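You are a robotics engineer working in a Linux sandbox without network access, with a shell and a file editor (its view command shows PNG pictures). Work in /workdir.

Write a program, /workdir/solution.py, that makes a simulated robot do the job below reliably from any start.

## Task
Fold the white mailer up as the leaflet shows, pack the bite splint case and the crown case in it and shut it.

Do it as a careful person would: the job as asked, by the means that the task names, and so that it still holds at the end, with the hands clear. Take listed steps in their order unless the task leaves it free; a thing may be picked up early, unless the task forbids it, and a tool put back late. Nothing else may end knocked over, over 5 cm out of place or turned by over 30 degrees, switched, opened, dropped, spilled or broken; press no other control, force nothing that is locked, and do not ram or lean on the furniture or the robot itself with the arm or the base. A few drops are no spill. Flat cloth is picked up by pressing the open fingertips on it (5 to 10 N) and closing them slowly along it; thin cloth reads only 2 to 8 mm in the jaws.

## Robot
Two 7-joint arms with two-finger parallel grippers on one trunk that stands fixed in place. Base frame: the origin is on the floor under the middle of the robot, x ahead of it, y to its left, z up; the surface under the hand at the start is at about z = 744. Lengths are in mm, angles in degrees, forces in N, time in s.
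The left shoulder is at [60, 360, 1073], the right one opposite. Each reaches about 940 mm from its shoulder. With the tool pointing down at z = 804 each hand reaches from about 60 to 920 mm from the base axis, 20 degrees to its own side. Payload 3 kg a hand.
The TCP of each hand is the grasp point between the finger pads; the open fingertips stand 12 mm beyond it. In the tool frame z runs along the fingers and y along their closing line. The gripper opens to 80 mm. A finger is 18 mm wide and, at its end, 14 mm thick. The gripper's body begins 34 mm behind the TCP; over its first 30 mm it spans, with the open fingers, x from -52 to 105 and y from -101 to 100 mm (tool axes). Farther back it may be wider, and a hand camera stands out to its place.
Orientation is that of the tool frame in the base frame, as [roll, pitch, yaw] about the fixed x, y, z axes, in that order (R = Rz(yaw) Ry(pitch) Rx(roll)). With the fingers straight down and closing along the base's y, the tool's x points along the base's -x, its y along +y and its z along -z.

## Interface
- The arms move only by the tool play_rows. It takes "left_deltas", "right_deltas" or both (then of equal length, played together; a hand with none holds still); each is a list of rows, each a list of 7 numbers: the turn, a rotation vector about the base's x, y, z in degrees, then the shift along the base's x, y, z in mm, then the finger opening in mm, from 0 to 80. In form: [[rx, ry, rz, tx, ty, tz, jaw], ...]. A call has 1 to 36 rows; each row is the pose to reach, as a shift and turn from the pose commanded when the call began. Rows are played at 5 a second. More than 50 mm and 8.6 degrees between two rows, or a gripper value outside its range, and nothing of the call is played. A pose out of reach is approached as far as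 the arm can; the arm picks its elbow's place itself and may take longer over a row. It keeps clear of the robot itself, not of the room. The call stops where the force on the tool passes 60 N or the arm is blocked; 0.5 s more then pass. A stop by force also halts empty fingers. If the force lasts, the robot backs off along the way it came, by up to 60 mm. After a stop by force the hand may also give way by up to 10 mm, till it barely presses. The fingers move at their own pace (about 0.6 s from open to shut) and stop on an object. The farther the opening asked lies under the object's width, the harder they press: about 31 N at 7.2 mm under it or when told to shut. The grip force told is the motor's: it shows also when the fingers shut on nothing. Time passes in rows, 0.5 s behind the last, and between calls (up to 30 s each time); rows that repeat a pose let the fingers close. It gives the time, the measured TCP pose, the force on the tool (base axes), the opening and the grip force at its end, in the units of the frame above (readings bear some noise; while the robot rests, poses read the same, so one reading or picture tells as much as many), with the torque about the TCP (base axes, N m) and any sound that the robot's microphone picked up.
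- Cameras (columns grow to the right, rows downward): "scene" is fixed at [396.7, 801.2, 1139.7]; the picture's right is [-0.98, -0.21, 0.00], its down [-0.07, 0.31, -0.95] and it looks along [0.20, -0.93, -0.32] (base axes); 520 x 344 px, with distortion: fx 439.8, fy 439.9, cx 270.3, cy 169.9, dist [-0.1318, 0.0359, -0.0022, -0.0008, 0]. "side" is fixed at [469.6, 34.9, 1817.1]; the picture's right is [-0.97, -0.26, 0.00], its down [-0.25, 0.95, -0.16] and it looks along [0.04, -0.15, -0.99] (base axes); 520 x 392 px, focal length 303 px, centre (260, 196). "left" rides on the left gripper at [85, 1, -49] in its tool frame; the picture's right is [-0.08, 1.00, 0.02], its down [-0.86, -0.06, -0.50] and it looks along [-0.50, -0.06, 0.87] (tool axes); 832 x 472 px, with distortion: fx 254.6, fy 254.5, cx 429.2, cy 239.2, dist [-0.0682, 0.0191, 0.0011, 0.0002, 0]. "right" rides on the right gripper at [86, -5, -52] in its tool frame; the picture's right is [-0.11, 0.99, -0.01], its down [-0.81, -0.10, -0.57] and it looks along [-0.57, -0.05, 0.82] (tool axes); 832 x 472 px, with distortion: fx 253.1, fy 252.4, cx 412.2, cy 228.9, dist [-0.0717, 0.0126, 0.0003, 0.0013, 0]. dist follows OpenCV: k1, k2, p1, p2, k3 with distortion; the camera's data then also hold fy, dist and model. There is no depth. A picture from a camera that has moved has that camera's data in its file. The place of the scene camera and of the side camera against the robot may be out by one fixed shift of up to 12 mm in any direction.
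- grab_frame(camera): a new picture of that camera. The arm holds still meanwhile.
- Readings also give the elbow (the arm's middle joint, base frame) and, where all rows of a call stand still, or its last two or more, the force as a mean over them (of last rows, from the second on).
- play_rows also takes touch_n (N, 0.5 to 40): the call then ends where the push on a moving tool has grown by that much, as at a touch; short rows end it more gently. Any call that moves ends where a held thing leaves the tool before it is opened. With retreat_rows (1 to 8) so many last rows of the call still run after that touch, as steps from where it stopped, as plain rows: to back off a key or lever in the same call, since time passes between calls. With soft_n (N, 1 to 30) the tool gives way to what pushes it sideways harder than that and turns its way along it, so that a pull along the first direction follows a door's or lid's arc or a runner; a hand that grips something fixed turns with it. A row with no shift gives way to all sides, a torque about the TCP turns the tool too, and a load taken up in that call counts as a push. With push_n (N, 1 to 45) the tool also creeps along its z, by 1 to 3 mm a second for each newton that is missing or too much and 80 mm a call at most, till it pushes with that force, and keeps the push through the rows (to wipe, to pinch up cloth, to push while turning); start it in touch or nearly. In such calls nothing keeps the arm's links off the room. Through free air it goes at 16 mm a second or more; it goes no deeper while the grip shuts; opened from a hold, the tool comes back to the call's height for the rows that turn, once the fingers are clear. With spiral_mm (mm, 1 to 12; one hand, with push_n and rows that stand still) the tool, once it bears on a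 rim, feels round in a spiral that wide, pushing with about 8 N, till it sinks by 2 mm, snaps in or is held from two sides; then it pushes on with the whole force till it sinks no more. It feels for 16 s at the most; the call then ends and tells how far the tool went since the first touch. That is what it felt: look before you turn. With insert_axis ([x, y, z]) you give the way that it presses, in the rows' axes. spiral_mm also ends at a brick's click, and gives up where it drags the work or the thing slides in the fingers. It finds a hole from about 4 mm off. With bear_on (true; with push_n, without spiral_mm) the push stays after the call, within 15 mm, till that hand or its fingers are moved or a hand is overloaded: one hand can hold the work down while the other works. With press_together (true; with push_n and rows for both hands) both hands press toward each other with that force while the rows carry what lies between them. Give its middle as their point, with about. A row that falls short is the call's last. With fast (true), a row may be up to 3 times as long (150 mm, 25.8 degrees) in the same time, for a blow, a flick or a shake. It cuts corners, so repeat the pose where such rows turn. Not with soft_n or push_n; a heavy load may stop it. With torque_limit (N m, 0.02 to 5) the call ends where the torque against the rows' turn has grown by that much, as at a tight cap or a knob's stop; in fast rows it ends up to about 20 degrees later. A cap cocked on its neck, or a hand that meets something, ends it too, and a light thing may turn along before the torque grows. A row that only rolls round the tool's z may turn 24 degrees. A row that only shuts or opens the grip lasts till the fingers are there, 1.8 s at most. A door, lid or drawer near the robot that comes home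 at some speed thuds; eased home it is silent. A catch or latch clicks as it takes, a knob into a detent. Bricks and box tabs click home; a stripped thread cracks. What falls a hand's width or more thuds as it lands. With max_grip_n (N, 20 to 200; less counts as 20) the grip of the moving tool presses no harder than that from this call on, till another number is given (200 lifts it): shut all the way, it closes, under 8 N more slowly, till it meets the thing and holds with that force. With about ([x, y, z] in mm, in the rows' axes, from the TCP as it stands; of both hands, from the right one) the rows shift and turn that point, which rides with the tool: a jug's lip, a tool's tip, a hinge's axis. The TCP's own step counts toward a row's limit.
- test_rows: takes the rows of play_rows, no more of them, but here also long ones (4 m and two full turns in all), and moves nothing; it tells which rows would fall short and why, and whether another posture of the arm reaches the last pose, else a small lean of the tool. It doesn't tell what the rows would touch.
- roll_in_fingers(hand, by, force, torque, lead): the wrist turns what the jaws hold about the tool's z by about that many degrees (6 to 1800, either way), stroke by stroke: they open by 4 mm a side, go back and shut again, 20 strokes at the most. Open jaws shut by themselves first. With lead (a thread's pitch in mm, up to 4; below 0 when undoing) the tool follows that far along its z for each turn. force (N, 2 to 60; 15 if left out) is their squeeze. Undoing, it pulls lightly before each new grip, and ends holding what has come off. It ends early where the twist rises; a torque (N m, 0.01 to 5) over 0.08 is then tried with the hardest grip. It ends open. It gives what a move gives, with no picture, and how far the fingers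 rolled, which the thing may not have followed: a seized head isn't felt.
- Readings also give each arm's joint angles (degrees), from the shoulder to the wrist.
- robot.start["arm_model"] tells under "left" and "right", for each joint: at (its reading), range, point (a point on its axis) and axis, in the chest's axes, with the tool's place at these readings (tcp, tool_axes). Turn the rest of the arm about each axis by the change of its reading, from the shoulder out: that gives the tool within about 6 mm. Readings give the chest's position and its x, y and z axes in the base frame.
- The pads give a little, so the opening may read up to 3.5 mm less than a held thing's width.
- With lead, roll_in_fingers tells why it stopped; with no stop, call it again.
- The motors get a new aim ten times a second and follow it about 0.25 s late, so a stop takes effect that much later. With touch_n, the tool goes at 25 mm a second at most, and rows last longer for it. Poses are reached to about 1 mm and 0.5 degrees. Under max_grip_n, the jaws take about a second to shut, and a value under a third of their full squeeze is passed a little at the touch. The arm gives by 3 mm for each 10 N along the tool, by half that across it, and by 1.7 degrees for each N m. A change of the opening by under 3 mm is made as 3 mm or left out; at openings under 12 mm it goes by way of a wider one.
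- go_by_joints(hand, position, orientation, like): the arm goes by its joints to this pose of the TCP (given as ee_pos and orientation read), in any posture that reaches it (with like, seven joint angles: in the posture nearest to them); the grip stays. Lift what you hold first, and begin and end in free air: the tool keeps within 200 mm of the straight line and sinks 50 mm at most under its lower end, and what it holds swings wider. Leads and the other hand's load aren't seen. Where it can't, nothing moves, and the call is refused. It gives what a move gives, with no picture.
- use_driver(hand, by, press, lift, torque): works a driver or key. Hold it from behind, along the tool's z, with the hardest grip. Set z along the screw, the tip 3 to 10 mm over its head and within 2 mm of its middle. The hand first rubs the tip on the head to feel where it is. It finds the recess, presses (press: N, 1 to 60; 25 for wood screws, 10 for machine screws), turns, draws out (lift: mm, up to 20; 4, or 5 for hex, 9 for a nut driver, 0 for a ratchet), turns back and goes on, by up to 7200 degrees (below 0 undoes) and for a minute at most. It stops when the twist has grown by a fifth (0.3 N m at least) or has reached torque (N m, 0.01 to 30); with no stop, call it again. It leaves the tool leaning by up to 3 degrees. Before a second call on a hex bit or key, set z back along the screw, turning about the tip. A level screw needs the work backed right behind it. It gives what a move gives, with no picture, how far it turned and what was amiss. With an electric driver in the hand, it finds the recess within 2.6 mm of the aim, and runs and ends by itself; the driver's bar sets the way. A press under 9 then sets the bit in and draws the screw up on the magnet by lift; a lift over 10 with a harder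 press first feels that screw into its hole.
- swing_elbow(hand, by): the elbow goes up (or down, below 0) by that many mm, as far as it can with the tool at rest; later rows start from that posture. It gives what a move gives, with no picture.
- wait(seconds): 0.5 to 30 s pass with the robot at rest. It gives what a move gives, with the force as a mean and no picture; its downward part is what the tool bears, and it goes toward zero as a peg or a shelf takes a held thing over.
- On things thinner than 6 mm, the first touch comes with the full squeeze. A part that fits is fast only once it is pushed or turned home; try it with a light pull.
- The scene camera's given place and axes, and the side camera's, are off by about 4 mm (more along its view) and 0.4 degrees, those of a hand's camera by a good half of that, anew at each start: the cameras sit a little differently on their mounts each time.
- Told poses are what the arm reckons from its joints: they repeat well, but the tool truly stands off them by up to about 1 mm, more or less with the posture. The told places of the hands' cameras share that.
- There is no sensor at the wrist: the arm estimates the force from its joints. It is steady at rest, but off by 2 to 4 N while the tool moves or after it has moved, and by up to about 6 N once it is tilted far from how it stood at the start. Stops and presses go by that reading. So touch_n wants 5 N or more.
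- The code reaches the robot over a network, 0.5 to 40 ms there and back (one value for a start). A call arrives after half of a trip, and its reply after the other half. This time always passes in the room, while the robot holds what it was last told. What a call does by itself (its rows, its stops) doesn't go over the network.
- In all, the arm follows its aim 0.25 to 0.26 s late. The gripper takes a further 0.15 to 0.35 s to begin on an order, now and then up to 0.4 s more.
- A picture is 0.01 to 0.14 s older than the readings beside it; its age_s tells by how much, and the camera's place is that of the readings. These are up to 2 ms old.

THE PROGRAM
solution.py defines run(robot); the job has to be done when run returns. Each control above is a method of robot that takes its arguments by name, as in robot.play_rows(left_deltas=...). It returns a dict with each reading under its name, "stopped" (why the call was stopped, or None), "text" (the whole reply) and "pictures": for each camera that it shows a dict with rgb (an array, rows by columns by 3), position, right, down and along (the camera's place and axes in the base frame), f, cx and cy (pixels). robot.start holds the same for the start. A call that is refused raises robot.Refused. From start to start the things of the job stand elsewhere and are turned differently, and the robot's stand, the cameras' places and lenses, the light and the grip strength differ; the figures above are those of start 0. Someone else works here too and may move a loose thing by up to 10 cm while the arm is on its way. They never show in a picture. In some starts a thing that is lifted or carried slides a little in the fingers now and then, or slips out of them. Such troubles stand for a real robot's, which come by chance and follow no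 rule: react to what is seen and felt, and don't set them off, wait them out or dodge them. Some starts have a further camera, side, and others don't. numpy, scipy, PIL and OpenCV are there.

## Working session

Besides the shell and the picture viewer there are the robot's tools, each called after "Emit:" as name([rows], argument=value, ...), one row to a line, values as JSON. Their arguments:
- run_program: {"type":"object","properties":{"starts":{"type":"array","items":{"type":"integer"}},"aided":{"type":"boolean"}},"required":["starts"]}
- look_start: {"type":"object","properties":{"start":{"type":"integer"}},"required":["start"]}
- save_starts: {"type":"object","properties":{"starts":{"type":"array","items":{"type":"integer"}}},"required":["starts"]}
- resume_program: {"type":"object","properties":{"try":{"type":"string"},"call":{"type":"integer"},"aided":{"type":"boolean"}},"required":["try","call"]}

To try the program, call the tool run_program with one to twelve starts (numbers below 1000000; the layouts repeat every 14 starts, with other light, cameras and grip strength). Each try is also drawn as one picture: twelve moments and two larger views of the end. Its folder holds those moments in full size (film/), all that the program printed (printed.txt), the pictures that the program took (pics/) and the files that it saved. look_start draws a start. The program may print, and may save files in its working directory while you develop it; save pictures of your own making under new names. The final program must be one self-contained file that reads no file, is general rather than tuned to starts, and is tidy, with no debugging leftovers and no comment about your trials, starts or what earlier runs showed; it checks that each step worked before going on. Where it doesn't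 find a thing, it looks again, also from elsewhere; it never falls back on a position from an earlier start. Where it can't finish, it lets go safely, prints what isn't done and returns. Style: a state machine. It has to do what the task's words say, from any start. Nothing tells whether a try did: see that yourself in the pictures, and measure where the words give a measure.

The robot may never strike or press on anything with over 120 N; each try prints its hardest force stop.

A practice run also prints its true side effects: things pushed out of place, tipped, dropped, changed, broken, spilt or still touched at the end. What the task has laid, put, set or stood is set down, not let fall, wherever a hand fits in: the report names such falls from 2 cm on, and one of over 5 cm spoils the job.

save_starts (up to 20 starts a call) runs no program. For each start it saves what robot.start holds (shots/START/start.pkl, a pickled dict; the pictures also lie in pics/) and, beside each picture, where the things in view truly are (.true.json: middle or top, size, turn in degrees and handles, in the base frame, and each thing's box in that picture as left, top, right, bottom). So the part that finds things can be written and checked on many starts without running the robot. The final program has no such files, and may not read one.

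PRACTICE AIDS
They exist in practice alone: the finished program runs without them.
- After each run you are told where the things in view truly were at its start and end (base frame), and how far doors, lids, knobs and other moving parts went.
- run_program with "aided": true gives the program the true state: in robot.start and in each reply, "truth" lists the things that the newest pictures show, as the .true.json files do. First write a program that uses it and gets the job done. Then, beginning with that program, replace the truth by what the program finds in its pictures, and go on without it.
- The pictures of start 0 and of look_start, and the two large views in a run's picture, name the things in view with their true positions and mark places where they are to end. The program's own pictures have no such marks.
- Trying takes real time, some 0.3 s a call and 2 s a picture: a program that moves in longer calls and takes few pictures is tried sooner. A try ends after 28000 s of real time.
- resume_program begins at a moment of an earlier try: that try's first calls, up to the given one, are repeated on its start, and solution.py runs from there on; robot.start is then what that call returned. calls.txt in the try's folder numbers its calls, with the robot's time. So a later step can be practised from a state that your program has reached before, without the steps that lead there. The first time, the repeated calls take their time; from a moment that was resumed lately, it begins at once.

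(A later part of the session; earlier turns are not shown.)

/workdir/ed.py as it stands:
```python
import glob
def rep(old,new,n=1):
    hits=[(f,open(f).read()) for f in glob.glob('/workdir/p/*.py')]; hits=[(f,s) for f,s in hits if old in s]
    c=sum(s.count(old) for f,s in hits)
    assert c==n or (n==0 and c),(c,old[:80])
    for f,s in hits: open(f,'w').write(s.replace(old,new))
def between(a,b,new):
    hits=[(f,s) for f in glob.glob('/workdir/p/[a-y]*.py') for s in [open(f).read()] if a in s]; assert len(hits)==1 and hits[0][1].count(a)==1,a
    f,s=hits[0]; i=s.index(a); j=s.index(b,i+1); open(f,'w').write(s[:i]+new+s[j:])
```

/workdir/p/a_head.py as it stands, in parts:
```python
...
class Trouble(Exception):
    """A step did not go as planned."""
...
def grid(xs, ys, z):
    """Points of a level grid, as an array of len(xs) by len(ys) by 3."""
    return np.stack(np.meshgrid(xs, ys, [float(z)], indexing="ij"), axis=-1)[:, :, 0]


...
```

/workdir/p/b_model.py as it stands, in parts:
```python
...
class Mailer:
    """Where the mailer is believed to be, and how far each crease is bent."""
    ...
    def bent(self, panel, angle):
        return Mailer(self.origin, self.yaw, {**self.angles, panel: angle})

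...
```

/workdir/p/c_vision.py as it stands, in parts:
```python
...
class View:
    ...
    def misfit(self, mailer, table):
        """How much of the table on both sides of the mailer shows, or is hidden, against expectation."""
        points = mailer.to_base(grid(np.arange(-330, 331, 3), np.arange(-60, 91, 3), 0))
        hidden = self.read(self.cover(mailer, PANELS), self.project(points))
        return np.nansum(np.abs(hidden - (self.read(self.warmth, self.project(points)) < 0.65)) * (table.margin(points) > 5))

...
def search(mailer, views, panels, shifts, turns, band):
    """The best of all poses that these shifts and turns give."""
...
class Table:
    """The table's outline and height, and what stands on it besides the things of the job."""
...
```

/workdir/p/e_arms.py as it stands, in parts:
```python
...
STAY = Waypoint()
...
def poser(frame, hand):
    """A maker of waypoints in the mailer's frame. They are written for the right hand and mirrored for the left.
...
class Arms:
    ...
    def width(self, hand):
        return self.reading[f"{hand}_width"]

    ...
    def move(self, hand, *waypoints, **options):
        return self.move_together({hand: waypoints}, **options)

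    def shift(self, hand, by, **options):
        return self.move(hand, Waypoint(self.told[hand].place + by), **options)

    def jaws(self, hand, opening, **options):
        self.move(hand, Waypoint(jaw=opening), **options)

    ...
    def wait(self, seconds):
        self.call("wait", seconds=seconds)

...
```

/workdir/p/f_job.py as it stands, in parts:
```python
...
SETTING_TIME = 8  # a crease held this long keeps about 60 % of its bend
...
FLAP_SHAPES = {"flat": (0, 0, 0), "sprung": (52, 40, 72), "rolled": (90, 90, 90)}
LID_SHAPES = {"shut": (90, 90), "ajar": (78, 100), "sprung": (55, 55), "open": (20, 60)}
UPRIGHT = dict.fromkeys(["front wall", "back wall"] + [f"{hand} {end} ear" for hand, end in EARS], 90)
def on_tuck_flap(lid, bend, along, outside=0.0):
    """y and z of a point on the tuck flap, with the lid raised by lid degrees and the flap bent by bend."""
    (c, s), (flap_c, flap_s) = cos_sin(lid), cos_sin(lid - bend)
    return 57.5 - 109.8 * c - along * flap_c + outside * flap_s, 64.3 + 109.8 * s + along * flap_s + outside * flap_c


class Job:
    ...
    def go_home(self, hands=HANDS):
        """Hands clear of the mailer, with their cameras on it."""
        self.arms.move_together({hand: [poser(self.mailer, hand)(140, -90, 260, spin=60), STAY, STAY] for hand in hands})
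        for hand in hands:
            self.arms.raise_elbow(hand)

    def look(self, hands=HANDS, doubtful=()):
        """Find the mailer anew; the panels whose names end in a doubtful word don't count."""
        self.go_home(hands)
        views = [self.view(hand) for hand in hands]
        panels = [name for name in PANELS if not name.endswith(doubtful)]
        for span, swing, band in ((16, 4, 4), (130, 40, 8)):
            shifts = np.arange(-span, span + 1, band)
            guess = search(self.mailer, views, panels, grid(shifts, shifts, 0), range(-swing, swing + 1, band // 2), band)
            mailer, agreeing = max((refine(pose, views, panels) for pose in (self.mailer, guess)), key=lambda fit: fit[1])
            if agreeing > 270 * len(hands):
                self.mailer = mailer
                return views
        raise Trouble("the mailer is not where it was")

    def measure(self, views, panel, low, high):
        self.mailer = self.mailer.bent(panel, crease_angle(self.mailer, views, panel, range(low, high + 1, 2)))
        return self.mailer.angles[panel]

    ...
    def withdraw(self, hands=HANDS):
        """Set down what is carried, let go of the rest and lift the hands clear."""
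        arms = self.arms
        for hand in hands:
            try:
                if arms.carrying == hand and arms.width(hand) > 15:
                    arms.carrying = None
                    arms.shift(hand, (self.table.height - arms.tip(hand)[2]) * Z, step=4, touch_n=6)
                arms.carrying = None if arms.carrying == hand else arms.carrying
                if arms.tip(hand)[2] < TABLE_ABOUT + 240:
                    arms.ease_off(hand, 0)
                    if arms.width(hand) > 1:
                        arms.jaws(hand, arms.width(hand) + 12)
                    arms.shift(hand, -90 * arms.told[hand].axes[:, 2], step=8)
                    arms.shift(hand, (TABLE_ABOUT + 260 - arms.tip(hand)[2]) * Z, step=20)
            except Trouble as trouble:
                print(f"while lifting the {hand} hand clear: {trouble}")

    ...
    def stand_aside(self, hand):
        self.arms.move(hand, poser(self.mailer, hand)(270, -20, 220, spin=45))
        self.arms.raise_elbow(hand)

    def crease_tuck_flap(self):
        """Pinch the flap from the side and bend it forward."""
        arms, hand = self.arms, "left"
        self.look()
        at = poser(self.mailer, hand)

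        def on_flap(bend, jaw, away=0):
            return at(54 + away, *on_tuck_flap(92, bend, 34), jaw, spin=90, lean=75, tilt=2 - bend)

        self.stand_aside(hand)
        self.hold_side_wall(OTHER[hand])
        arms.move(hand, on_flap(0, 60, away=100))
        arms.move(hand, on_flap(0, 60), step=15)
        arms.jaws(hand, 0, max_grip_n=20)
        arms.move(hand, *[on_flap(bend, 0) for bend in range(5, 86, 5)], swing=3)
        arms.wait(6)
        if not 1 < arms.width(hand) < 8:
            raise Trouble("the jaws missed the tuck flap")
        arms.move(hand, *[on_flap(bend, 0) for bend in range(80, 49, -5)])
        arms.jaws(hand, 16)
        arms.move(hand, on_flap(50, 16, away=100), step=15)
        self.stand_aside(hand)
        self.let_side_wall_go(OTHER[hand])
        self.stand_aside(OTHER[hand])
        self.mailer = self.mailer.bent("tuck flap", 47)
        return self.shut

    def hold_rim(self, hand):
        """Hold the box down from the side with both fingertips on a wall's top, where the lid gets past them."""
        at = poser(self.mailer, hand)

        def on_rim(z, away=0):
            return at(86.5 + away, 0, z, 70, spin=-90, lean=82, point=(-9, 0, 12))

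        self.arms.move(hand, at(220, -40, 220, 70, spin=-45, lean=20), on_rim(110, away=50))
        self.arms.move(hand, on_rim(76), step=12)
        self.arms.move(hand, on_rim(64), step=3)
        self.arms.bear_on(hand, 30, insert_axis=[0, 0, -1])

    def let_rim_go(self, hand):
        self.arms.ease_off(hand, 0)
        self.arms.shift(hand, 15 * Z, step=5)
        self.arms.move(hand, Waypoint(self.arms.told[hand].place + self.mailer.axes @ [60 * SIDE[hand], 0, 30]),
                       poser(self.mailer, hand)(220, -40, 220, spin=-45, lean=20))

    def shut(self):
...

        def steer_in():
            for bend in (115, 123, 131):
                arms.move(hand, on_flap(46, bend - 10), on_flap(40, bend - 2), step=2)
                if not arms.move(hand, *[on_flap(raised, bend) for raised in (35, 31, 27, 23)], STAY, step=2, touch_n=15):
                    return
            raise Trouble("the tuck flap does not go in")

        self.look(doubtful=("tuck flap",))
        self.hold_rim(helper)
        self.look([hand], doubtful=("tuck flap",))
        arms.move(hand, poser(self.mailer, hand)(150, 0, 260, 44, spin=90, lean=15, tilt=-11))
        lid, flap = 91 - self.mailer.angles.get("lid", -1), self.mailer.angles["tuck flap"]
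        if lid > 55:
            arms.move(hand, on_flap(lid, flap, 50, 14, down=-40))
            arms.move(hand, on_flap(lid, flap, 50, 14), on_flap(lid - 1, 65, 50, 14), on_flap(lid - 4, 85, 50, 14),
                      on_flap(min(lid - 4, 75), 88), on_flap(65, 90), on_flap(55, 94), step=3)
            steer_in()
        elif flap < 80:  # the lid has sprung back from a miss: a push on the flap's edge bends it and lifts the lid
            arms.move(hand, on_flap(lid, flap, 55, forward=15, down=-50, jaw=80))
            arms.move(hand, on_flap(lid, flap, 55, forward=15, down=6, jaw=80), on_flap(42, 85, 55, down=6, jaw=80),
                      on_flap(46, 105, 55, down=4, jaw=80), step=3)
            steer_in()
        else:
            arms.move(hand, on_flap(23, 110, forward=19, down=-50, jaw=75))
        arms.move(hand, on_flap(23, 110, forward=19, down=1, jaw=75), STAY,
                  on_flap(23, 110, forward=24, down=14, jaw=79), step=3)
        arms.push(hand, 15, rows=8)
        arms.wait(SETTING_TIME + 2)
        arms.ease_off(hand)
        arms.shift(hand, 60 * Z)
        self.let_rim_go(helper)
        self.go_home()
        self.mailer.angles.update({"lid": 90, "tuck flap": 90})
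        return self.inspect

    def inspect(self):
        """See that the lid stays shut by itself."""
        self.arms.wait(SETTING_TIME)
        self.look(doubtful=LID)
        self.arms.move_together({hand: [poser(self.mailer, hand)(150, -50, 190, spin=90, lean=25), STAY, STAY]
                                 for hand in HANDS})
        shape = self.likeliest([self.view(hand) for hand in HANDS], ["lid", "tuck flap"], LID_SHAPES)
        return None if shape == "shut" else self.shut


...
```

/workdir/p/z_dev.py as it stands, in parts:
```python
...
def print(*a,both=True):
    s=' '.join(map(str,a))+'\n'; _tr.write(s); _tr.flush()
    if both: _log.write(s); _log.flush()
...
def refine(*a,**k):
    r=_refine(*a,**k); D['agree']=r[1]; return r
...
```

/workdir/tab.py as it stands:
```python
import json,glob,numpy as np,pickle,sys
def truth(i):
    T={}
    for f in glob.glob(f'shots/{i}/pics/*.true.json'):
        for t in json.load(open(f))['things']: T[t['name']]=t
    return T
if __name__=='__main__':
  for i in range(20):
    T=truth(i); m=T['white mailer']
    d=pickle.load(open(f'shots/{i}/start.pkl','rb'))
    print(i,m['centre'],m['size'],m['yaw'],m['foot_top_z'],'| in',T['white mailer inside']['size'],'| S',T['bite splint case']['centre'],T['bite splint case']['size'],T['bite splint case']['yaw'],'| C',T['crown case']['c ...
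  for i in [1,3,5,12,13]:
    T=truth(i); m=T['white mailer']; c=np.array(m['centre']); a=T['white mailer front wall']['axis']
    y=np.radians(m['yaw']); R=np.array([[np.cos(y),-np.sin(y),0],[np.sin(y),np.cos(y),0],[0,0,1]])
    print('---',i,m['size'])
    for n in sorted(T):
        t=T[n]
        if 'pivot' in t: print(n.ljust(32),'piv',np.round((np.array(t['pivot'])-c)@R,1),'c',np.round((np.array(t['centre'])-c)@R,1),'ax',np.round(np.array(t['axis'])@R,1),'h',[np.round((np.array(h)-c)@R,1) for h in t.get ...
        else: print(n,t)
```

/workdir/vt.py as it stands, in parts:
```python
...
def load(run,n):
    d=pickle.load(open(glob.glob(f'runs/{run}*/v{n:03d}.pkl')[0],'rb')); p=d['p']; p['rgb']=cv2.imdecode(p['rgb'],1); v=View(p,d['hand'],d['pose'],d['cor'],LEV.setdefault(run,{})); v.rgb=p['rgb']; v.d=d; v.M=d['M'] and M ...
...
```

```bash
cd /workdir && ./ts 448 490 | sed -E 's/ (Lw|Rw|Lt|Li|Ri)=[0-9]+//g' | cut -c1-200
```

```text
look 451 moved -0.9,2.4 -0.1 L 1840 @-0.1,-0.0,-0.3 y0.1 tuck=47
452 hold_rim:1360 |r 135.8,0.6,119.3 F -4,-5,2 w70.3 T0.3,-0.5,-0.8 | tuck=47 @-0.1,-0.0,-0.3 y0.1
453 hold_rim:1361 |r 85.7,-0.0,85.0 F -6,-4,3 w70.3 T0.2,-0.8,-0.5 | tuck=47 @-0.1,-0.0,-0.3 y0.1
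454 hold_rim:1362 |r 85.4,1.5,74.6 F -6,-5,6 w70.3 T0.2,-0.6,-0.7 | tuck=47 @-0.1,-0.0,-0.3 y0.1
455 hold_rim:1363 |r 83.5,2.1,74.0 F -6,-6,31 w70.3 T0.1,-0.4,-0.9 | tuck=47 @-0.1,-0.0,-0.3 y0.1
look 457 moved -0.3,-0.3 0.2 L 875 @0.2,0.2,-0.3 y-0.1 tuck=47
458 shut:1391 |l -150.6,0.5,260.1 F -0,0,-1 w44.0 T0.1,-0.1,-0.0 |r 83.5,2.2,73.9 F -6,-5,31 w70.3 T0.1,-0.3,-0.7 | tuck=47 Rt=92 
459 shut:1394 |l 33.9,63.1,260.3 F -2,0,-1 w44.0 T0.0,-0.1,-0.1 |r 83.5,2.4,74.0 F -7,-6,30 w70.3 T0.1,-0.3,-0.8 | tuck=47 Rt=92 @0
460 shut:1395 |l 33.4,20.3,175.3 F -1,2,3 w44.0 T-0.2,0.1,0.0 |r 83.6,2.4,74.0 F -7,-5,30 w70.3 T0.1,-0.3,-0.8 | lid=12 tuck=84 Rt=
461 shut:1395 |l 33.3,-13.8,140.2 F -3,0,5 w44.0 T-0.4,0.2,-0.0 |r 83.6,2.4,74.0 F -7,-6,30 w70.3 T0.1,-0.3,-0.9 | lid=35 tuck=92 R
462 shut:1397 |l 33.5,-17.0,108.0 F -3,-3,4 w47.4 T-0.2,0.1,0.1 |r 83.7,2.5,74.0 F -7,-5,30 w70.3 T0.1,-0.3,-0.9 | lid=49 tuck=113 
463 shut:1397 |l 34.1,-18.4,81.5 F -1,-5,8 w54.0 T0.2,0.0,0.1 |r 83.8,2.8,74.0 F -7,-4,30 w70.3 T0.1,-0.3,-1.0 | B=88 lid=71 tuck=112 Li=
464 shut:1405 |l 33.6,-32.2,66.5 F -1,0,1 w79.2 T0.0,0.1,0.1 |r 83.8,2.5,74.0 F -6,-5,31 w70.3 T0.1,-0.3,-0.8 | lid=81 tuck=97 Rt=9
465 shut:1407 |l 36.5,-29.8,57.3 F -6,-4,12 w79.2 T0.5,0.1,0.3 |r 84.2,2.9,73.9 F -6,-5,30 w70.3 T0.1,-0.3,-0.9 | lid=92 tuck=88 Rt
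466 shut:1408 |l 36.7,-29.7,57.3 F -5,-4,12 w79.2 T0.5,0.1,0.2 |r 84.3,2.9,73.9 F -5,-5,30 w70.3 T0.1,-0.3,-0.9 | lid=92 tuck=88 Rt
467 shut:1409 |l 34.2,-32.7,64.4 F -1,1,1 w79.2 T0.0,0.0,-0.1 |r 84.3,2.9,73.9 F -5,-5,31 w70.3 T0.1,-0.3,-0.9 | lid=91 tuck=88 Rt=
468 shut:1410 |l 33.5,-32.5,124.6 F -0,0,-0 w79.2 T-0.1,-0.0,0.0 |r 84.3,2.9,73.9 F -5,-5,30 w70.3 T0.1,-0.3,-0.9 | lid=91 tuck=88 
469 let_rim_go:1366 |r 83.3,0.9,73.9 F -7,-4,19 w70.3 T0.1,-0.5,-0.8 | lid=91 tuck=88 Rt=92 @1.2,0.2,-0.3 y-0.1
470 let_rim_go:1367 |r 84.8,-0.3,83.6 F -6,-5,2 w70.3 T0.3,-0.6,-0.8 | lid=91 tuck=88 @1.2,0.2,-0.3 y-0.1
471 let_rim_go:1368 |r 221.9,-40.8,214.3 F -3,-2,0 w70.3 T0.2,-0.5,-0.1 | lid=91 tuck=88 @1.2,0.2,-0.3 y-0.1
== inspect call 471 t1052
END t1052 lid=91 tuck=88 bite  -33,-3,13 y-1 crown 24,-2,11 y-0
```

```bash
cd /workdir && ls -dtr runs/* | tail -3 && cat > /tmp/e.py <<'E'
from ed import *
rep('''        self.let_rim_go(helper)
        self.mailer.angles.update({"lid": 90''','''        self.let_rim_go(helper)
        self.go_home()
        self.mailer.angles.update({"lid": 90''')
E
python /tmp/e.py && grep -n "lean=82\|(-25, y" p/f_job.py && ./mk resume=066_start55:462 stop=inspect
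```

```text
runs/071_start50
runs/072_start52
runs/073_start52
674:            return at(86.5 + away, 0, z, 70, spin=-90, lean=82, point=(-9, 0, 12))
694:            return poser(self.mailer, hand)(-25, y - forward, z - down, jaw, spin=90, lean=15, tilt=-11,
```

Emit:
resume_program(try="066_start55", call=462, aided=true)

```text
start 55: the program ran to its end; ended at 1108 s after 26 calls; force stops 1, the hardest at 60 N; side effects: none; picture: runs/074_start55/film.png
truly, at the start (base frame, mm): white mailer middle [667.0, -262.0, 736.0], turned 132.0 degrees; bite splint case middle [699.0, 62.0, 745.0], turned 54.0 degrees; white mailer inside top [664.0, -265.0, 738.0], turned 132.0 degrees; crown case middle [642.0, -532.0, 743.0], turned -54.0 degrees; white mailer right inner wall middle [541.0, -121.0, 736.0], turned to 0.0 degrees (shut 90.0, open 0.0); white mailer right wall top middle [563.0, -147.0, 736.0], turned to 0.0 degrees (shut 90.0, open 0.0); white mailer right front ear middle [658.0, -122.0, 736.0], turned to -0.0 degrees (shut 90.0, open 0.0); white mailer right outer wall middle [587.0, -173.0, 736.0], turned to -0.0 degrees (shut 90.0, open 0.0); white mailer tuck flap middle [476.0, -434.0, 736.0], turned to -0.0 degrees (shut 90.0, open 0.0); white mailer left lid wing middle [604.0, -453.0, 736.0], turned to 0.0 degrees (shut 90.0, open 0.0); white mailer lid middle [538.0, -379.0, 736.0], turned to -0.0 degrees (shut 90.0, open 0.0); white mailer right back ear middle [529.0, -238.0, 736.0], turned to 0.0 degrees (shut 90.0, open 0.0); white mailer front wall middle [732.0, -203.0, 736.0], turned to 0.0 degrees (shut 90.0, open 0.0); white mailer right lid wing middle [470.0, -304.0, 736.0], turned to 0.0 degrees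 (shut 90.0, open 0.0); white mailer back wall middle [602.0, -321.0, 736.0], turned to -0.0 degrees (shut 90.0, open 0.0); white mailer left back ear middle [676.0, -402.0, 736.0], turned to 0.0 degrees (shut 90.0, open 0.0)
truly, at the end (base frame, mm): white mailer middle [577.0, -47.0, 736.0], turned -91.0 degrees; bite splint case middle [572.0, -13.0, 748.0], turned -1.0 degrees; white mailer inside top [581.0, -47.0, 738.0], turned -91.0 degrees; crown case middle [574.0, -72.0, 746.0], turned -1.0 degrees; white mailer right wall top middle [576.0, -132.0, 799.0], turned to 93.4 degrees (shut 90.0, open 0.0); white mailer left wall top middle [578.0, 39.0, 799.0], turned to 92.8 degrees (shut 90.0, open 0.0); white mailer right front ear middle [544.0, -131.0, 767.0], turned to 90.0 degrees (shut 90.0, open 0.0); white mailer left front ear middle [546.0, 39.0, 767.0], turned to 89.5 degrees (shut 90.0, open 0.0); white mailer right lid wing middle [577.0, -121.0, 774.0], turned to 95.9 degrees (shut 90.0, open 0.0); white mailer right outer wall middle [576.0, -135.0, 768.0], turned to 89.6 degrees (shut 90.0, open 0.0); white mailer right inner wall middle [576.0, -128.0, 768.0], turned to 85.9 degrees (shut 90.0, open 0.0); white mailer left lid wing middle [579.0, 28.0, 774.0], turned to 95.6 degrees (shut 90.0, open 0.0); white mailer left outer wall middle [578.0, 42.0, 768.0], turned to 89.6 degrees (shut 90.0, open 0.0); white mailer left inner wall middle [578.0, 35.0, 768.0], turned to 86.5 degrees (shut 90.0, open 0.0); white mailer lid middle [578.0, -47.0, 797.0], turned to 91.4 degrees (shut 90.0, open 0.0); white mailer right back ear middle [607.0, -132.0, 766.0], turned to 90.0 degrees (shut 90.0, open 0.0)
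truly, parts that move: white mailer right inner wall turns from 90 (shut) to 0 (open) degrees: 0 at the start, 0 to 109.2 on the way, 85.9 at the end; white mailer right wall top turns from 90 (shut) to 0 (open) degrees: 0 at the start, 0 to 94.2 on the way, 93.4 at the end; white mailer right front ear turns from 90 (shut) to 0 (open) degrees: -0 at the start, -0 to 160.2 on the way, 90 at the end; white mailer right outer wall turns from 90 (shut) to 0 (open) degrees: -0 at the start, -0 to 90.4 on the way, 89.6 at the end; white mailer tuck flap turns from 90 (shut) to 0 (open) degrees: -0 at the start, -1.4 to 111 on the way, 88.2 at the end; white mailer left lid wing turns from 90 (shut) to 0 (open) degrees: 0 at the start, 0 to 161 on the way, 95.6 at the end; white mailer lid turns from 90 (shut) to 0 (open) degrees: -0 at the start, -1.9 to 91.5 on the way, 91.4 at the end; white mailer right back ear turns from 90 (shut) to 0 (open) degrees: 0 at the start, 0 to 161.1 on the way, 90 at the end
```

```bash
cd /workdir && ./tr 462 500 | grep -v go_home | sed -E 's/ (Lw|Rw|Lt|Li|Ri)=[0-9]+//g; s/ e[0-9-]+,[0-9]+ j[0-9-]+,[0-9-]+//g' | cut -c1-170
```

```text
  look 467 moved -1.2,1.7 -0.1 L 1865 @0.3,0.4,-0.8 y0.5 tuck=47
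  468 hold_rim:1360 |r 135.6,0.2,119.5 F -5,-4,1 w69.9 | tuck=47 @0.3,0.4,-0.8 y0.5
  469 hold_rim:1361 |r 84.9,-0.4,85.2 F -6,-4,1 w69.9 | tuck=47 @0.3,0.4,-0.8 y0.5
  470 hold_rim:1362 |r 85.4,0.4,74.3 F -6,-4,3 w69.9 | tuck=47 @0.3,0.4,-0.8 y0.5
  471 hold_rim:1363 |r 83.0,1.3,73.7 F -6,-6,31 w69.9 | tuck=47 Rt=93 @0.3,0.4,-0.8 y0.5
  look 473 moved -0.1,0.1 0.1 L 850 @0.4,0.3,-0.8 y0.4 tuck=47 Rt=94
  474 shut:1391 |l -149.5,0.7,259.9 F 2,2,1 w44.0 |r 83.1,1.0,73.6 F -6,-6,31 w69.9 | tuck=47 Rt=94 @0.4,0.3,-0.8 y0.4
  475 shut:1394 |l 34.1,61.9,260.0 F 0,2,1 w44.0 |r 83.5,1.1,73.7 F -7,-6,31 w69.9 | tuck=47 Rt=94 @0.4,0.3,-0.8 y0.4
  476 shut:1395 |l 34.3,20.5,176.3 F 1,0,4 w43.7 |r 83.3,1.1,73.7 F -7,-5,29 w69.9 | lid=12 tuck=83 Rt=94 @0.4,0.3,-0.8 y0.4
  477 shut:1395 |l 34.4,-14.3,139.6 F -0,-1,6 w44.0 |r 83.3,1.1,73.7 F -7,-4,28 w69.9 | lid=36 tuck=91 Rt=94 @0.4,0.3,-0.8 y0.4
  478 shut:1397 |l 34.5,-17.9,108.0 F -1,-3,4 w47.4 |r 83.4,1.1,73.7 F -7,-4,29 w69.9 | lid=52 tuck=110 Rt=94 @0.4,0.3,-0.8 y0.4
  479 shut:1397 |l 34.5,-18.9,81.6 F 0,-5,8 w54.4 |r 83.5,1.2,73.7 F -7,-4,28 w69.9 | lid=70 tuck=111 Rt=94 @0.4,0.3,-0.8 y-0.6
  480 shut:1405 |l 34.1,-32.8,66.3 F 1,1,4 w79.2 |r 83.6,1.2,73.6 F -7,-4,31 w69.9 | lid=82 tuck=97 Rt=94 @0.4,0.3,-0.8 y0.4
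  481 shut:1407 |l 37.6,-29.8,57.2 F -3,-5,12 w78.8 |r 84.5,2.1,73.7 F -7,-2,31 w69.9 | lid=92 tuck=88 Rt=94 @1.4,1.3,-0.8 y-0.6
  482 shut:1408 |l 37.8,-29.7,57.3 F -2,-4,12 w78.8 |r 84.6,2.1,73.7 F -6,-2,31 w69.9 | lid=92 tuck=88 Rt=94 @1.4,1.3,-0.8 y-0.6
  483 shut:1409 |l 35.2,-32.7,63.1 F 1,1,1 w79.2 |r 84.5,2.1,73.6 F -6,-3,31 w69.9 | lid=91 tuck=88 Rt=94 @1.4,1.3,-0.8 y-0.6
  484 shut:1410 |l 35.0,-32.9,123.4 F 1,1,0 w79.2 |r 84.5,2.1,73.7 F -6,-3,29 w69.9 | lid=91 tuck=88 Rt=94 @1.4,1.3,-0.8 y-0.6
  485 let_rim_go:1366 |r 84.0,1.0,73.8 F -6,-1,17 w69.9 | lid=91 tuck=88 Rt=94 @1.4,0.3,-0.8 y-0.6
  486 let_rim_go:1367 |r 84.2,-1.0,83.3 F -7,-4,1 w69.9 | lid=91 tuck=88 Rt=93 @1.4,-0.7,-0.8 y-0.6
  487 let_rim_go:1368 |r 220.6,-41.5,214.1 F -1,-2,-2 w69.9 | lid=91 tuck=88 Rt=93 @1.4,-0.7,-0.8 y-0.6
== inspect call 488 t1108
END t1108 lid=91 Rt=93 bite  -33,-6,13 y-1 crown 26,-3,11 y-1
```

```bash
cd /workdir && grep -v "look" runs/072*/log.txt | cut -c1-170; ./mk resume=066_start55:495
```

```text
== shut call 448 t992
== inspect call 471 t1052
  shape lid sprung [3139, 2106, 680, 2325] lid=54 tuck=49 Lw=94 Rw=95 Lt=93 Li=87 Rt=94 Ri=85
== shut call 478 t1067
shut: the tuck flap does not go in
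== inspect call 505 t1124
  shape lid sprung [2500, 2104, 1090, 1705] lid=43 tuck=62 Lw=94 Rw=95 Lt=93 Li=87 Rt=94 Ri=86
== shut call 514 t1142
== inspect call 539 t1208
  shape lid shut [308, 1240, 2248, 996] Lw=94 Rw=95 Lt=93 Li=87 Rt=94 Ri=85
Done: the mailer is folded, holds both cases and is shut.
END t1225 Lw=94 Rw=95 Lt=93 Li=87 Rt=94 Ri=85 bite  -35,-1,13 y-1 crown 22,-1,11 y0
```

Emit:
resume_program(try="066_start55", call=495, aided=true)

```text
start 55: the program ran to its end; ended at 1328 s after 97 calls; force stops 0; side effects: none; picture: runs/075_start55/film.png
truly, at the start (base frame, mm): white mailer middle [667.0, -262.0, 736.0], turned 132.0 degrees; bite splint case middle [699.0, 62.0, 745.0], turned 54.0 degrees; white mailer inside top [664.0, -265.0, 738.0], turned 132.0 degrees; crown case middle [642.0, -532.0, 743.0], turned -54.0 degrees; white mailer right inner wall middle [541.0, -121.0, 736.0], turned to 0.0 degrees (shut 90.0, open 0.0); white mailer right wall top middle [563.0, -147.0, 736.0], turned to 0.0 degrees (shut 90.0, open 0.0); white mailer right front ear middle [658.0, -122.0, 736.0], turned to -0.0 degrees (shut 90.0, open 0.0); white mailer right outer wall middle [587.0, -173.0, 736.0], turned to -0.0 degrees (shut 90.0, open 0.0); white mailer tuck flap middle [476.0, -434.0, 736.0], turned to -0.0 degrees (shut 90.0, open 0.0); white mailer left lid wing middle [604.0, -453.0, 736.0], turned to 0.0 degrees (shut 90.0, open 0.0); white mailer lid middle [538.0, -379.0, 736.0], turned to -0.0 degrees (shut 90.0, open 0.0); white mailer right back ear middle [529.0, -238.0, 736.0], turned to 0.0 degrees (shut 90.0, open 0.0); white mailer front wall middle [732.0, -203.0, 736.0], turned to 0.0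 degrees (shut 90.0, open 0.0); white mailer right lid wing middle [470.0, -304.0, 736.0], turned to 0.0 degrees (shut 90.0, open 0.0); white mailer back wall middle [602.0, -321.0, 736.0], turned to -0.0 degrees (shut 90.0, open 0.0); white mailer left back ear middle [676.0, -402.0, 736.0], turned to 0.0 degrees (shut 90.0, open 0.0)
truly, at the end (base frame, mm): white mailer middle [541.0, -227.0, 736.0], turned -89.0 degrees; bite splint case middle [532.0, -174.0, 748.0], turned 0.0 degrees; white mailer inside top [545.0, -227.0, 738.0], turned -89.0 degrees; crown case middle [535.0, -226.0, 746.0], turned -1.0 degrees; white mailer tuck flap middle [495.0, -227.0, 886.0], turned to 32.6 degrees (shut 90.0, open 0.0); white mailer lid middle [560.0, -226.0, 839.0], turned to 43.7 degrees (shut 90.0, open 0.0); white mailer left lid wing middle [541.0, -152.0, 824.0], turned to 95.2 degrees (shut 90.0, open 0.0); white mailer right lid wing middle [544.0, -301.0, 824.0], turned to 95.6 degrees (shut 90.0, open 0.0); white mailer left wall top middle [539.0, -141.0, 799.0], turned to 92.6 degrees (shut 90.0, open 0.0); white mailer right wall top middle [542.0, -312.0, 799.0], turned to 93.9 degrees (shut 90.0, open 0.0); white mailer front wall middle [484.0, -228.0, 767.0], turned to 90.5 degrees (shut 90.0, open 0.0); white mailer left inner wall middle [539.0, -145.0, 768.0], turned to 86.8 degrees (shut 90.0, open 0.0); white mailer left outer wall middle [539.0, -138.0, 768.0], turned to 89.6 degrees (shut 90.0, open 0.0); white mailer back wall middle [597.0, -226.0, 768.0], turned to 89.7 degrees (shut 90.0, open 0.0); white mailer right inner wall middle [542.0, -308.0, 768.0], turned to 85.5 degrees (shut 90.0, open 0.0); white mailer right outer wall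 middle [542.0, -315.0, 768.0], turned to 89.6 degrees (shut 90.0, open 0.0)
truly, parts that move: white mailer right inner wall turns from 90 (shut) to 0 (open) degrees: 0 at the start, 0 to 88.1 on the way, 85.5 at the end; white mailer right wall top turns from 90 (shut) to 0 (open) degrees: 0 at the start, 0 to 94.9 on the way, 93.9 at the end; white mailer right front ear turns from 90 (shut) to 0 (open) degrees: -0 at the start, -0 to 89.5 on the way, 89.5 at the end; white mailer right outer wall turns from 90 (shut) to 0 (open) degrees: -0 at the start, -0 to 90.4 on the way, 89.6 at the end; white mailer tuck flap turns from 90 (shut) to 0 (open) degrees: -0 at the start, -0 to 110.2 on the way, 32.6 at the end; white mailer left lid wing turns from 90 (shut) to 0 (open) degrees: 0 at the start, 0 to 95.6 on the way, 95.2 at the end; white mailer lid turns from 90 (shut) to 0 (open) degrees: -0 at the start, -0 to 86.7 on the way, 43.7 at the end; white mailer right back ear turns from 90 (shut) to 0 (open) degrees: 0 at the start, 0 to 0 on the way, 0 at the end
```

```bash
cd /workdir && cat > tq <<'E'
#!/bin/bash
# very short trace of the shutting
/workdir/tr "$@" | grep -v "go_home\|hold_rim\|let_rim" | sed -E 's/ (Lw|Rw|Lt|Li|Ri|Rt)=[0-9]+//g; s/ e[0-9-]+,[0-9]+ j[0-9-]+,[0-9-]+//g; s/\|r 8[0-9]\.[^|]*//; s/^ +//' | cut -c1-150
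E
chmod +x tq; ./tq 495 560
```

```text
look 498 moved 0.3,-0.6 -0.0 L 1255 @-0.1,1.1,-0.8 y0.4 lid=54 tuck=49
look 504 moved 0.3,0.3 0.3 L 655 @-0.5,0.8,-0.8 y0.1 lid=54 tuck=49
505 shut:1391 |l -150.3,-0.2,259.7 F 0,-1,2 w57.7 | lid=54 tuck=49 @-0.5,0.8,-0.8 y0.1
506 shut:1399 |l 33.3,-60.1,172.5 F -0,-0,2 w79.5 | lid=54 tuck=49 @-0.5,0.8,-0.8 y0.1
507 shut:1400 |l 33.3,-13.3,105.1 F 0,-6,4 w79.9 | B=85 lid=47 tuck=85 @0.3,2.9,-0.8 y-0.9
508 shut:1400 |l 33.1,-11.1,105.5 F 1,-6,7 w79.9 | B=85 lid=47 tuck=87 @0.2,3.9,-0.8 y-0.9
509 shut:1402 |l 32.2,-11.7,114.1 F -2,3,11 w64.8 | lid=30 tuck=101 @-1.2,-2.3,-0.8 y0.1
NOTE 510 shut:1402 stopped in row 8 (left hand): the force on the tool changed by as much as was asked; the commanded pose now lies on the row's line,
510 shut:1402 |l 32.5,-8.6,113.5 F 1,1,5 w62.9 | lid=31 tuck=104 @-1.4,-0.3,-0.8 y0.1
511 shut:1402 |l 32.6,-8.1,115.4 F -3,-1,20 w63.3 | lid=30 tuck=103 @-1.3,-1.3,-0.8 y0.1
NOTE 512 shut:1402 stopped in row 7 (left hand): the force on the tool changed by as much as was asked; the commanded pose now lies on the row's line,
512 shut:1402 |l 33.0,-4.8,114.8 F -0,-0,5 w61.4 | lid=30 tuck=106 @-0.4,-0.2,-0.8 y0.1
513 shut:1402 |l 32.9,-2.7,117.0 F -3,0,23 w61.4 | lid=29 tuck=106 @-0.4,-0.2,-0.8 y0.1
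NOTE 514 shut:1402 stopped in row 7 (left hand): the force on the tool changed by as much as was asked; the commanded pose now lies on the row's line,
514 shut:1402 |l 33.1,1.3,117.4 F 0,-2,8 w58.8 | B=88 lid=29 tuck=109 @-0.5,0.8,-0.8 y0.1
shut: the tuck flap does not go in
515 withdraw:807 |l 33.3,1.3,118.1 F 3,2,3 w58.1 | lid=26 tuck=110 @-0.5,0.8,-0.8 y0.1
516 withdraw:809 |l 31.8,-0.4,116.6 F -1,-2,4 w69.9 | B=88 lid=33 tuck=75 @0.4,1.9,-0.8 y-0.
517 withdraw:810 |l 9.5,-23.9,201.2 F 3,1,-0 w69.9 | lid=43 tuck=50 @0.4,1.9,-0.8 y-0.9
518 withdraw:811 |l 9.6,-23.3,268.6 F -2,2,1 w69.9 | lid=43 tuck=50 @0.4,1.9,-0.8 y-0.9
519 withdraw:807 | lid=43 tuck=50 @0.5,0.9,-0.8 y-0.9
520 withdraw:809 | lid=43 tuck=50 @0.5,0.9,-0.8 y-0.9
521 withdraw:810 |r 172.9,-2.0,79.7 F -7,-4,1 w79.9 | lid=43 tuck=50 @44.1,-2.4,-0.8 y-0.9
522 withdraw:811 |r 173.2,-2.0,268.5 F -7,-4,1 w79.9 | lid=43 tuck=50 @44.1,-2.4,-0.8 y-0.9
== inspect call 522 t1170
523 inspect:1418 |l 9.7,-23.2,267.9 F -0,-0,0 w69.9 |r 173.1,-2.0,268.5 F -7,-4,1 w79.9 | lid=43 tuck=50 @44.1,-2.4,-0.8 y-0
look 528 moved 6.6,-2.1 -0.6 L 575 @37.6,0.0,-0.8 y-0.3 lid=43 tuck=50
529 inspect:1420 |l -149.8,-49.4,190.7 F 1,-1,3 w69.9 |r 150.8,-50.3,190.0 F -2,-2,-1 w79.9 | lid=43 tuck=50 @37.6,0.0,
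shape lid sprung [4768, 3714, 2458, 3740] lid=43 tuck=50
== shut call 531 t1188
look 536 moved -1.6,0.0 0.0 L 715 @39.1,-0.0,-0.8 y-0.3 lid=43 tuck=50
look 544 moved 15.7,12.1 2.9 L 480 @-0.0,-1.8,1.2 y-1.2 TILT1 lid=79 tuck=25
545 shut:1391 |l -149.8,0.1,260.3 F -0,-0,2 w44.0 |r 67.3,-13.3,78.2 F -5,-7,30 w71.0 | lid=80 tuck=25 @-1.0,-1.9,1.2 y-1.2 
546 shut:1399 |l 33.7,-59.6,172.0 F 1,0,3 w79.9 |r 67.1,-13.2,78.2 F -6,-6,29 w71.0 | lid=80 tuck=24 @-1.0,-1.9,1.2 y-1.2 TI
547 shut:1400 |l 34.2,-12.5,103.0 F 2,1,2 w79.9 |r 67.1,-13.1,78.1 F -5,-6,29 w71.0 | lid=80 tuck=24 @-1.0,-1.9,0.2 y-1.2 TIL
548 shut:1400 |l 34.3,-9.3,102.7 F 1,-2,2 w79.9 |r 67.1,-13.1,78.1 F -5,-6,29 w71.0 | lid=80 tuck=24 @-1.0,-1.9,0.2 y-1.2 TIL
549 shut:1402 |l 34.2,-16.6,106.8 F 1,-0,4 w47.7 |r 67.1,-13.0,78.1 F -5,-6,28 w71.0 | lid=80 tuck=24 @-1.0,-1.9,0.2 y-1.2 TI
NOTE 550 shut:1402 stopped in row 15 (left hand): the force on the tool changed by as much as was asked; the commanded pose now lies on the row's line
550 shut:1402 |l 33.8,-15.9,95.5 F 0,1,6 w53.6 |r 67.2,-13.5,76.8 F -5,-8,31 w71.0 | lid=80 tuck=23 @-1.1,-0.9,-0.8 y-1.2
551 shut:1402 |l 34.5,-12.4,103.2 F -1,0,3 w46.6 |r 67.5,-12.8,77.5 F -4,-6,31 w71.0 | lid=79 tuck=23 @-0.2,0.2,-0.8 y-1.2
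NOTE 552 shut:1402 stopped in row 14 (left hand): the force on the tool changed by as much as was asked; the commanded pose now lies on the row's line
552 shut:1402 |l 34.1,-10.8,95.4 F -0,-1,6 w53.6 |r 67.6,-13.3,76.4 F -5,-6,31 w71.0 | lid=79 tuck=22 @-0.2,0.2,-0.8 y-1.2
553 shut:1402 |l 33.7,-7.4,101.8 F 1,1,5 w46.6 |r 67.9,-12.5,77.4 F -5,-5,31 w71.0 | lid=78 tuck=22 @-0.3,2.2,-0.8 y-1.2
NOTE 554 shut:1402 stopped in row 13 (left hand): the force on the tool changed by as much as was asked; the commanded pose now lies on the row's line
554 shut:1402 |l 33.6,-5.6,94.0 F -1,1,7 w53.3 |r 68.0,-12.9,76.3 F -5,-6,30 w71.0 | lid=79 tuck=22 @-0.2,1.2,-0.8 y-1.2
shut: the tuck flap does not go in
555 withdraw:807 |l 33.7,-6.4,94.9 F 2,3,6 w49.2 |r 68.1,-12.4,76.6 F -5,-6,30 w71.0 | lid=78 tuck=22 @-0.3,2.2,-0.8 y-1.2
556 withdraw:809 |l 32.7,-4.1,95.9 F 2,4,7 w60.7 |r 67.8,-13.3,76.3 F -4,-8,31 w71.0 | lid=78 tuck=22 @-0.3,2.2,-0.8 y-1.2
557 withdraw:810 |l 10.0,-23.9,178.3 F 1,-1,2 w61.4 |r 67.5,-12.6,77.4 F -4,-5,30 w71.0 | lid=78 tuck=22 @-0.3,2.2,-0.8 y-1.2
558 withdraw:811 |l 9.2,-23.8,269.1 F -2,1,2 w61.4 |r 67.5,-12.6,77.4 F -5,-5,30 w71.0 | lid=78 tuck=22 @-0.3,2.2,-0.8 y-1.2
559 withdraw:807 |r 67.3,-12.7,79.0 F -4,-2,21 w71.0 | lid=76 tuck=22 @-0.3,2.2,-0.8 y-1.2
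560 withdraw:809 |r 67.0,-14.1,78.3 F -6,-4,22 w78.4 | lid=77 tuck=12 @-0.4,4.2,-0.8 y-1.2
```

```bash
cd /workdir && cat vt.py && grep -n "def crease_angle" -A16 p/c_vision.py && grep -n "def misfit" -A22 p/c_vision.py && grep -n "^def search" -A22 p/c_vision.py
```

```text
import pickle,time,sys,glob
exec(''.join(open(f).read() for f in sorted(glob.glob('p/[a-f]_*.py'))))
from tab import truth
np.set_printoptions(precision=1,suppress=True,linewidth=200)
def startviews(i):
    d=pickle.load(open(f'shots/{i}/start.pkl','rb')); cor={h:np.zeros(7) for h in HANDS}
    V=[View(d['pictures'][h],h,(np.array(d[h+'_ee_pos']),Rotation.from_euler('xyz',d[h+'_orientation'],degrees=True).as_matrix()),cor,{}) for h in HANDS]
    for v in V: v.rgb=np.asarray(d['pictures'][v.hand]['rgb'])
    return V
import geo; LEV={}
def load(run,n):
    d=pickle.load(open(glob.glob(f'runs/{run}*/v{n:03d}.pkl')[0],'rb')); p=d['p']; p['rgb']=cv2.imdecode(p['rgb'],1); v=View(p,d['hand'],d['pose'],d['cor'],LEV.setdefault(run,{})); v.rgb=p['rgb']; v.d=d; v.M=d['M'] and Mailer(*d['M']); return v
def show(ims,cols=2,sc=.7): geo.save([cv2.resize(x,(int(832*sc),int(472*sc)),interpolation=cv2.INTER_AREA) for x in ims],cols,'v/a.png')
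def trueM(v):
    T=v.d['truth']; m=T['white mailer']; A=dict(v.M.angles)
    for k in PANELS:
        n='white mailer '+k.replace('wing','lid wing')
        if n in v.d['fresh']: A[k]=T[n]['now']
    return Mailer(np.array(m['centre'],float)-[0,0,1.5],m['yaw'],A)
def draw(v,M,panels=None,z=2,box=None,reach=6):
    c=v.project(M.to_base([0,0,50])); im=cv2.resize(v.rgb,None,fx=z,fy=z,interpolation=cv2.INTER_CUBIC)
    P=lambda q: tuple(np.int32((q+.5)*z).tolist())
    for pn,(*_,co) in PANELS.items():
        for q in v.project(M.to_base(M.rims([pn],6))): cv2.circle(im,P(q),1,(0,0,255),-1)
    if panels:
        for q in match_edges(M,v,panels,reach)[1]: cv2.circle(im,P(q),2,(255,0,0),-1)
    x0=int(np.clip(c[0]*z-416,0,832*z-832)); y0=int(np.clip(c[1]*z-236,0,472*z-472)); return im[y0:y0+472,x0:x0+832]
175:def crease_angle(mailer, views, panel, candidates):
176-    """The bend of a panel's crease that agrees best with the pictures."""
177-    carried = [panel]
178-    for name, (parent, *_) in PANELS.items():
179-        if parent in carried:
180-            carried.append(name)
181-    inner, outer = (np.array([mailer.to_base(mailer.bent(panel, angle).rims(carried, 4, out)) for angle in candidates])
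182-                    for out in (-4, 4))
183-    scores, others = 0, [name for name in PANELS if name not in carried]
184-    for view in views:
185-        clear = view.read(view.cover(mailer, others), view.project((inner + outer) / 2)) < 0.5
186-        scores += np.nansum(clear * (view.wood_at(outer) - 2 * view.wood_at(inner)), axis=-1)
187-    return float(np.median(np.array(candidates)[scores > scores.max() - 1]))
188-
189-
190-Case = namedtuple("Case", "place yaw length width")
191-CASE_SIZES = {"bite splint case": (78, 54, 20.5), "crown case": (50, 50, 18)}
71:    def misfit(self, mailer, table):
72-        """How much of the table on both sides of the mailer shows, or is hidden, against expectation."""
73-        points = mailer.to_base(grid(np.arange(-330, 331, 3), np.arange(-60, 91, 3), 0))
74-        hidden = self.read(self.cover(mailer, PANELS), self.project(points))
75-        return np.nansum(np.abs(hidden - (self.read(self.warmth, self.project(points)) < 0.65)) * (table.margin(points) > 5))
76-
77-    def wood_at(self, points):
78-        """1 where the table's wood shows at a point, 0 where it doesn't, nan where out of sight."""
79-        wood = self.read(self.wood, self.project(points))
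80-        return np.where((points - self.place) @ self.finger_side > 0, np.nan, wood)
81-
82-
83-def outline_score(views, inner, outer):
84-    """Wood should show just outside the card's edges, and never inside them."""
85-    return sum(np.nansum(view.wood_at(outer) - 2 * view.wood_at(inner), axis=-1) for view in views)
86-
87-
88-def search(mailer, views, panels, shifts, turns, band):
89-    """The best of all poses that these shifts and turns give."""
90-    inner, outer = (mailer.rims(panels, 3 * band + 8, out) for out in (-band, band))
91-    shifts, best = shifts.reshape(-1, 1, 3), (-np.inf, None)
92-    for angle in turns:
93-        trial = Mailer(mailer.origin, wrap(mailer.yaw + angle), mailer.angles)
88:def search(mailer, views, panels, shifts, turns, band):
89-    """The best of all poses that these shifts and turns give."""
90-    inner, outer = (mailer.rims(panels, 3 * band + 8, out) for out in (-band, band))
91-    shifts, best = shifts.reshape(-1, 1, 3), (-np.inf, None)
92-    for angle in turns:
93-        trial = Mailer(mailer.origin, wrap(mailer.yaw + angle), mailer.angles)
94-        scores = outline_score(views, trial.to_base(inner) + shifts, trial.to_base(outer) + shifts)
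95-        if scores.max() > best[0]:
96-            trial.origin += shifts[scores.argmax(), 0]
97-            best = scores.max(), trial
98-    return best[1]
99-
100-
101-def match_edges(mailer, view, panels, reach):
102-    """Pair points of the mailer's outline with the card-to-wood edges within reach of them.
103-
104-    Gives the points, the edges' pixels, their outward directions and the pixels per mm.
105-    """
106-    def pixels(**shift):
107-        return view.project(mailer.to_base(mailer.rims(panels, 5, **shift)))
108-
109-    middle = pixels()
110-    way = unit(pixels(along=1) - middle)
```

```bash
cd /workdir && cat > t_lid.py <<'E'
from vt import *
import re
SH={(l,f):(l,f) for l in (0,12,24,34,44,54,64) for f in (25,47,70)}|{(78,100):(78,100),(90,90):(90,90)}
for run in ('066_start52','066_start55','072','075','066_start51','065_start43'):
    d=glob.glob(f'runs/{run}*')[0]
    ns=[int(f[-7:-4]) for f in sorted(glob.glob(d+'/v*.pkl'))]
    ins=[n for n in ns if n>440 and pickle.load(open(d+f'/v{n:03d}.pkl','rb'))['state']=='inspect']
    groups=[]
    for n in ins:
        if groups and n-groups[-1][-1]<6: groups[-1].append(n)
        else: groups.append([n])
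    for g in groups:
        if len(g)<4: continue
        V=[load(run,n) for n in g[-2:]]; M=V[0].M; T=V[1].d['truth']
        S=pickle.load(open(sorted(glob.glob(d+'/s*.pkl'))[-1],'rb')); tb=Table.__new__(Table); tb.height=S['table'][0]; tb.outline=np.array(S['table'][1])
        t=time.time()
        sc={k:sum(v.misfit(Mailer(M.origin,M.yaw,M.angles|{'lid':k[0],'tuck flap':k[1]}),tb) for v in V) for k in SH}
        b=sorted(sc,key=sc.get)[:3]
        print(run,g[-1],'true',T['white mailer lid']['now'],T['white mailer tuck flap']['now'],[(k,int(sc[k])) for k in b],round(time.time()-t,1))
E
python t_lid.py
```

```text
066_start52 479 true 54.0 46.5 [((54, 47), 578), ((54, 70), 578), ((54, 25), 578)] 0.2
066_start52 515 true 42.9 52.1 [((44, 25), 699), ((44, 47), 710), ((34, 25), 972)] 0.2
066_start52 549 true 41.9 61.0 [((44, 47), 952), ((44, 25), 1008), ((44, 70), 1129)] 0.2
066_start52 583 true 51.9 69.4 [((44, 70), 605), ((54, 25), 619), ((54, 47), 619)] 0.2
066_start52 616 true 90.9 88.7 [((90, 90), 281), ((0, 25), 520), ((0, 47), 520)] 0.2
066_start55 495 true 53.8 49.4 [((54, 25), 667), ((54, 47), 667), ((54, 70), 667)] 0.2
066_start55 529 true 41.1 55.1 [((44, 25), 933), ((44, 47), 964), ((34, 70), 1041)] 0.2
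066_start55 563 true 40.5 54.5 [((44, 25), 845), ((44, 47), 967), ((34, 25), 972)] 0.2
066_start55 597 true 40.2 53.3 [((44, 25), 823), ((34, 25), 936), ((34, 47), 936)] 0.2
066_start55 631 true 40.4 59.1 [((44, 47), 1000), ((44, 25), 1062), ((34, 70), 1131)] 0.2
066_start55 667 true 40.4 61.4 [((44, 47), 905), ((44, 25), 1020), ((34, 70), 1105)] 0.2
072 478 true 54.1 49.1 [((54, 25), 687), ((54, 47), 687), ((54, 70), 687)] 0.2
072 514 true 42.8 61.5 [((44, 47), 924), ((44, 25), 976), ((44, 70), 1045)] 0.2
072 548 true 90.3 89.3 [((90, 90), 308), ((0, 25), 492), ((0, 47), 492)] 0.2
075 531 true 43.3 50.5 [((44, 70), 2362), ((54, 25), 2435), ((54, 47), 2435)] 0.2
075 592 true 43.7 32.6 [((90, 90), 10565), ((78, 100), 10570), ((64, 47), 10801)] 0.2
066_start51 477 true 91.4 88.1 [((90, 90), 1252), ((0, 25), 1491), ((0, 47), 1491)] 0.2
065_start43 551 true 91.5 88.1 [((90, 90), 660), ((0, 25), 879), ((0, 47), 879)] 0.2
```

```bash
cd /workdir && cat > /tmp/e.py <<'E'
from ed import *
between("    def crease_tuck_flap(self):","    def hold_rim(self, hand):",'''    def crease_tuck_flap(self):
        """Pinch the flap from the side and bend it forward. A lid that has sprung half open is first set upright."""
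        arms, hand, helper = self.arms, "left", "right"
        self.look(doubtful=("tuck flap",))
        at = poser(self.mailer, hand)
        lid, flap = 92 - self.mailer.angles.get("lid", 0), self.mailer.angles.get("tuck flap", 0)

        def on_flap(raised, bend, jaw, away=0):
            return at(54 + away, *on_tuck_flap(raised, bend, 34), jaw, spin=90, lean=75, tilt=raised - bend - 90)

        self.stand_aside(hand)
        self.hold_rim(helper)
        arms.move(hand, on_flap(92, flap, 60, away=100), on_flap(lid, flap, 60, away=100))
        arms.move(hand, on_flap(lid, flap, 60), step=15)
        if lid < 85:
            arms.jaws(hand, 8)
            arms.move(hand, *[on_flap(raised, flap, 8) for raised in np.linspace(lid, 106, 15)], swing=3)
            arms.wait(SETTING_TIME)
            arms.move(hand, on_flap(99, flap, 8), on_flap(92, flap, 8), swing=3)
            self.mailer = self.mailer.bent("lid", 0)
        arms.jaws(hand, 0, max_grip_n=20)
        arms.move(hand, *[on_flap(92, bend, 0) for bend in range(flap + 5, 86, 5)], swing=3)
        arms.wait(6)
        if not 1 < arms.width(hand) < 8:
            raise Trouble("the jaws missed the tuck flap")
        arms.move(hand, *[on_flap(92, bend, 0) for bend in range(80, 49, -5)])
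        arms.jaws(hand, 16)
        arms.move(hand, on_flap(92, 50, 16, away=100), step=15)
        self.mailer = self.mailer.bent("tuck flap", 47)
        self.stand_aside(hand)
        self.let_rim_go(helper)
        return self.shut

''')
between("        elif flap < 80:  # the lid has sprung","        else:\n            arms.move(hand, on_flap(23, 110","")
between("        def steer_in():","        self.look(doubtful=(\"tuck flap\",))\n        self.hold_rim(helper)","")
rep('''on_flap(55, 94), step=3)
            steer_in()
''','''on_flap(55, 94), step=3)
            for bend in (115, 123, 131):
                arms.move(hand, on_flap(46, bend - 10), on_flap(40, bend - 2), step=2)
                if not arms.move(hand, *[on_flap(raised, bend) for raised in (35, 31, 27, 23)], STAY, step=2, touch_n=15):
                    break
            else:
                raise Trouble("the tuck flap does not go in")
''')
rep('''LID_SHAPES = {"shut": (90, 90), "ajar": (78, 100), "sprung": (55, 55), "open": (20, 60)}''',
    '''LID_SHAPES = {"shut": (90, 90), "ajar": (78, 100)} | {f"open at {lid}": (lid, 50) for lid in (0, 20, 32, 43, 54, 65)}''')
rep('''        return None if shape == "shut" else self.shut''','''        return {"shut": None, "ajar": self.shut}.get(shape, self.crease_tuck_flap)''')
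rep('''                        arms.jaws(hand, arms.width(hand) + 12)
''','''                        arms.jaws(hand, arms.width(hand) + 12)
                    arms.shift(hand, 12 * Z, step=4)
''')
between("        for span, swing, band in ((16, 4, 4), (130, 40, 8)):","    def measure(self",'''        fits = [refine(self.mailer, views, panels)]
        for span, swing, band, enough in ((16, 4, 4, 500), (130, 40, 8, 270)):
            shifts = np.arange(-span, span + 1, band)
            guess = search(self.mailer, views, panels, grid(shifts, shifts, 0), range(-swing, swing + 1, band // 2), band)
            fits.append(refine(guess, views, panels))
            mailer, agreeing = max(fits, key=lambda fit: fit[1])
            if agreeing > enough * len(hands):
                self.mailer = mailer
                return views
        raise Trouble("the mailer is not where it was")

''')
E
python /tmp/e.py && ./mk resume=066_start55:495 state=inspect
```

```text
(no output)
```

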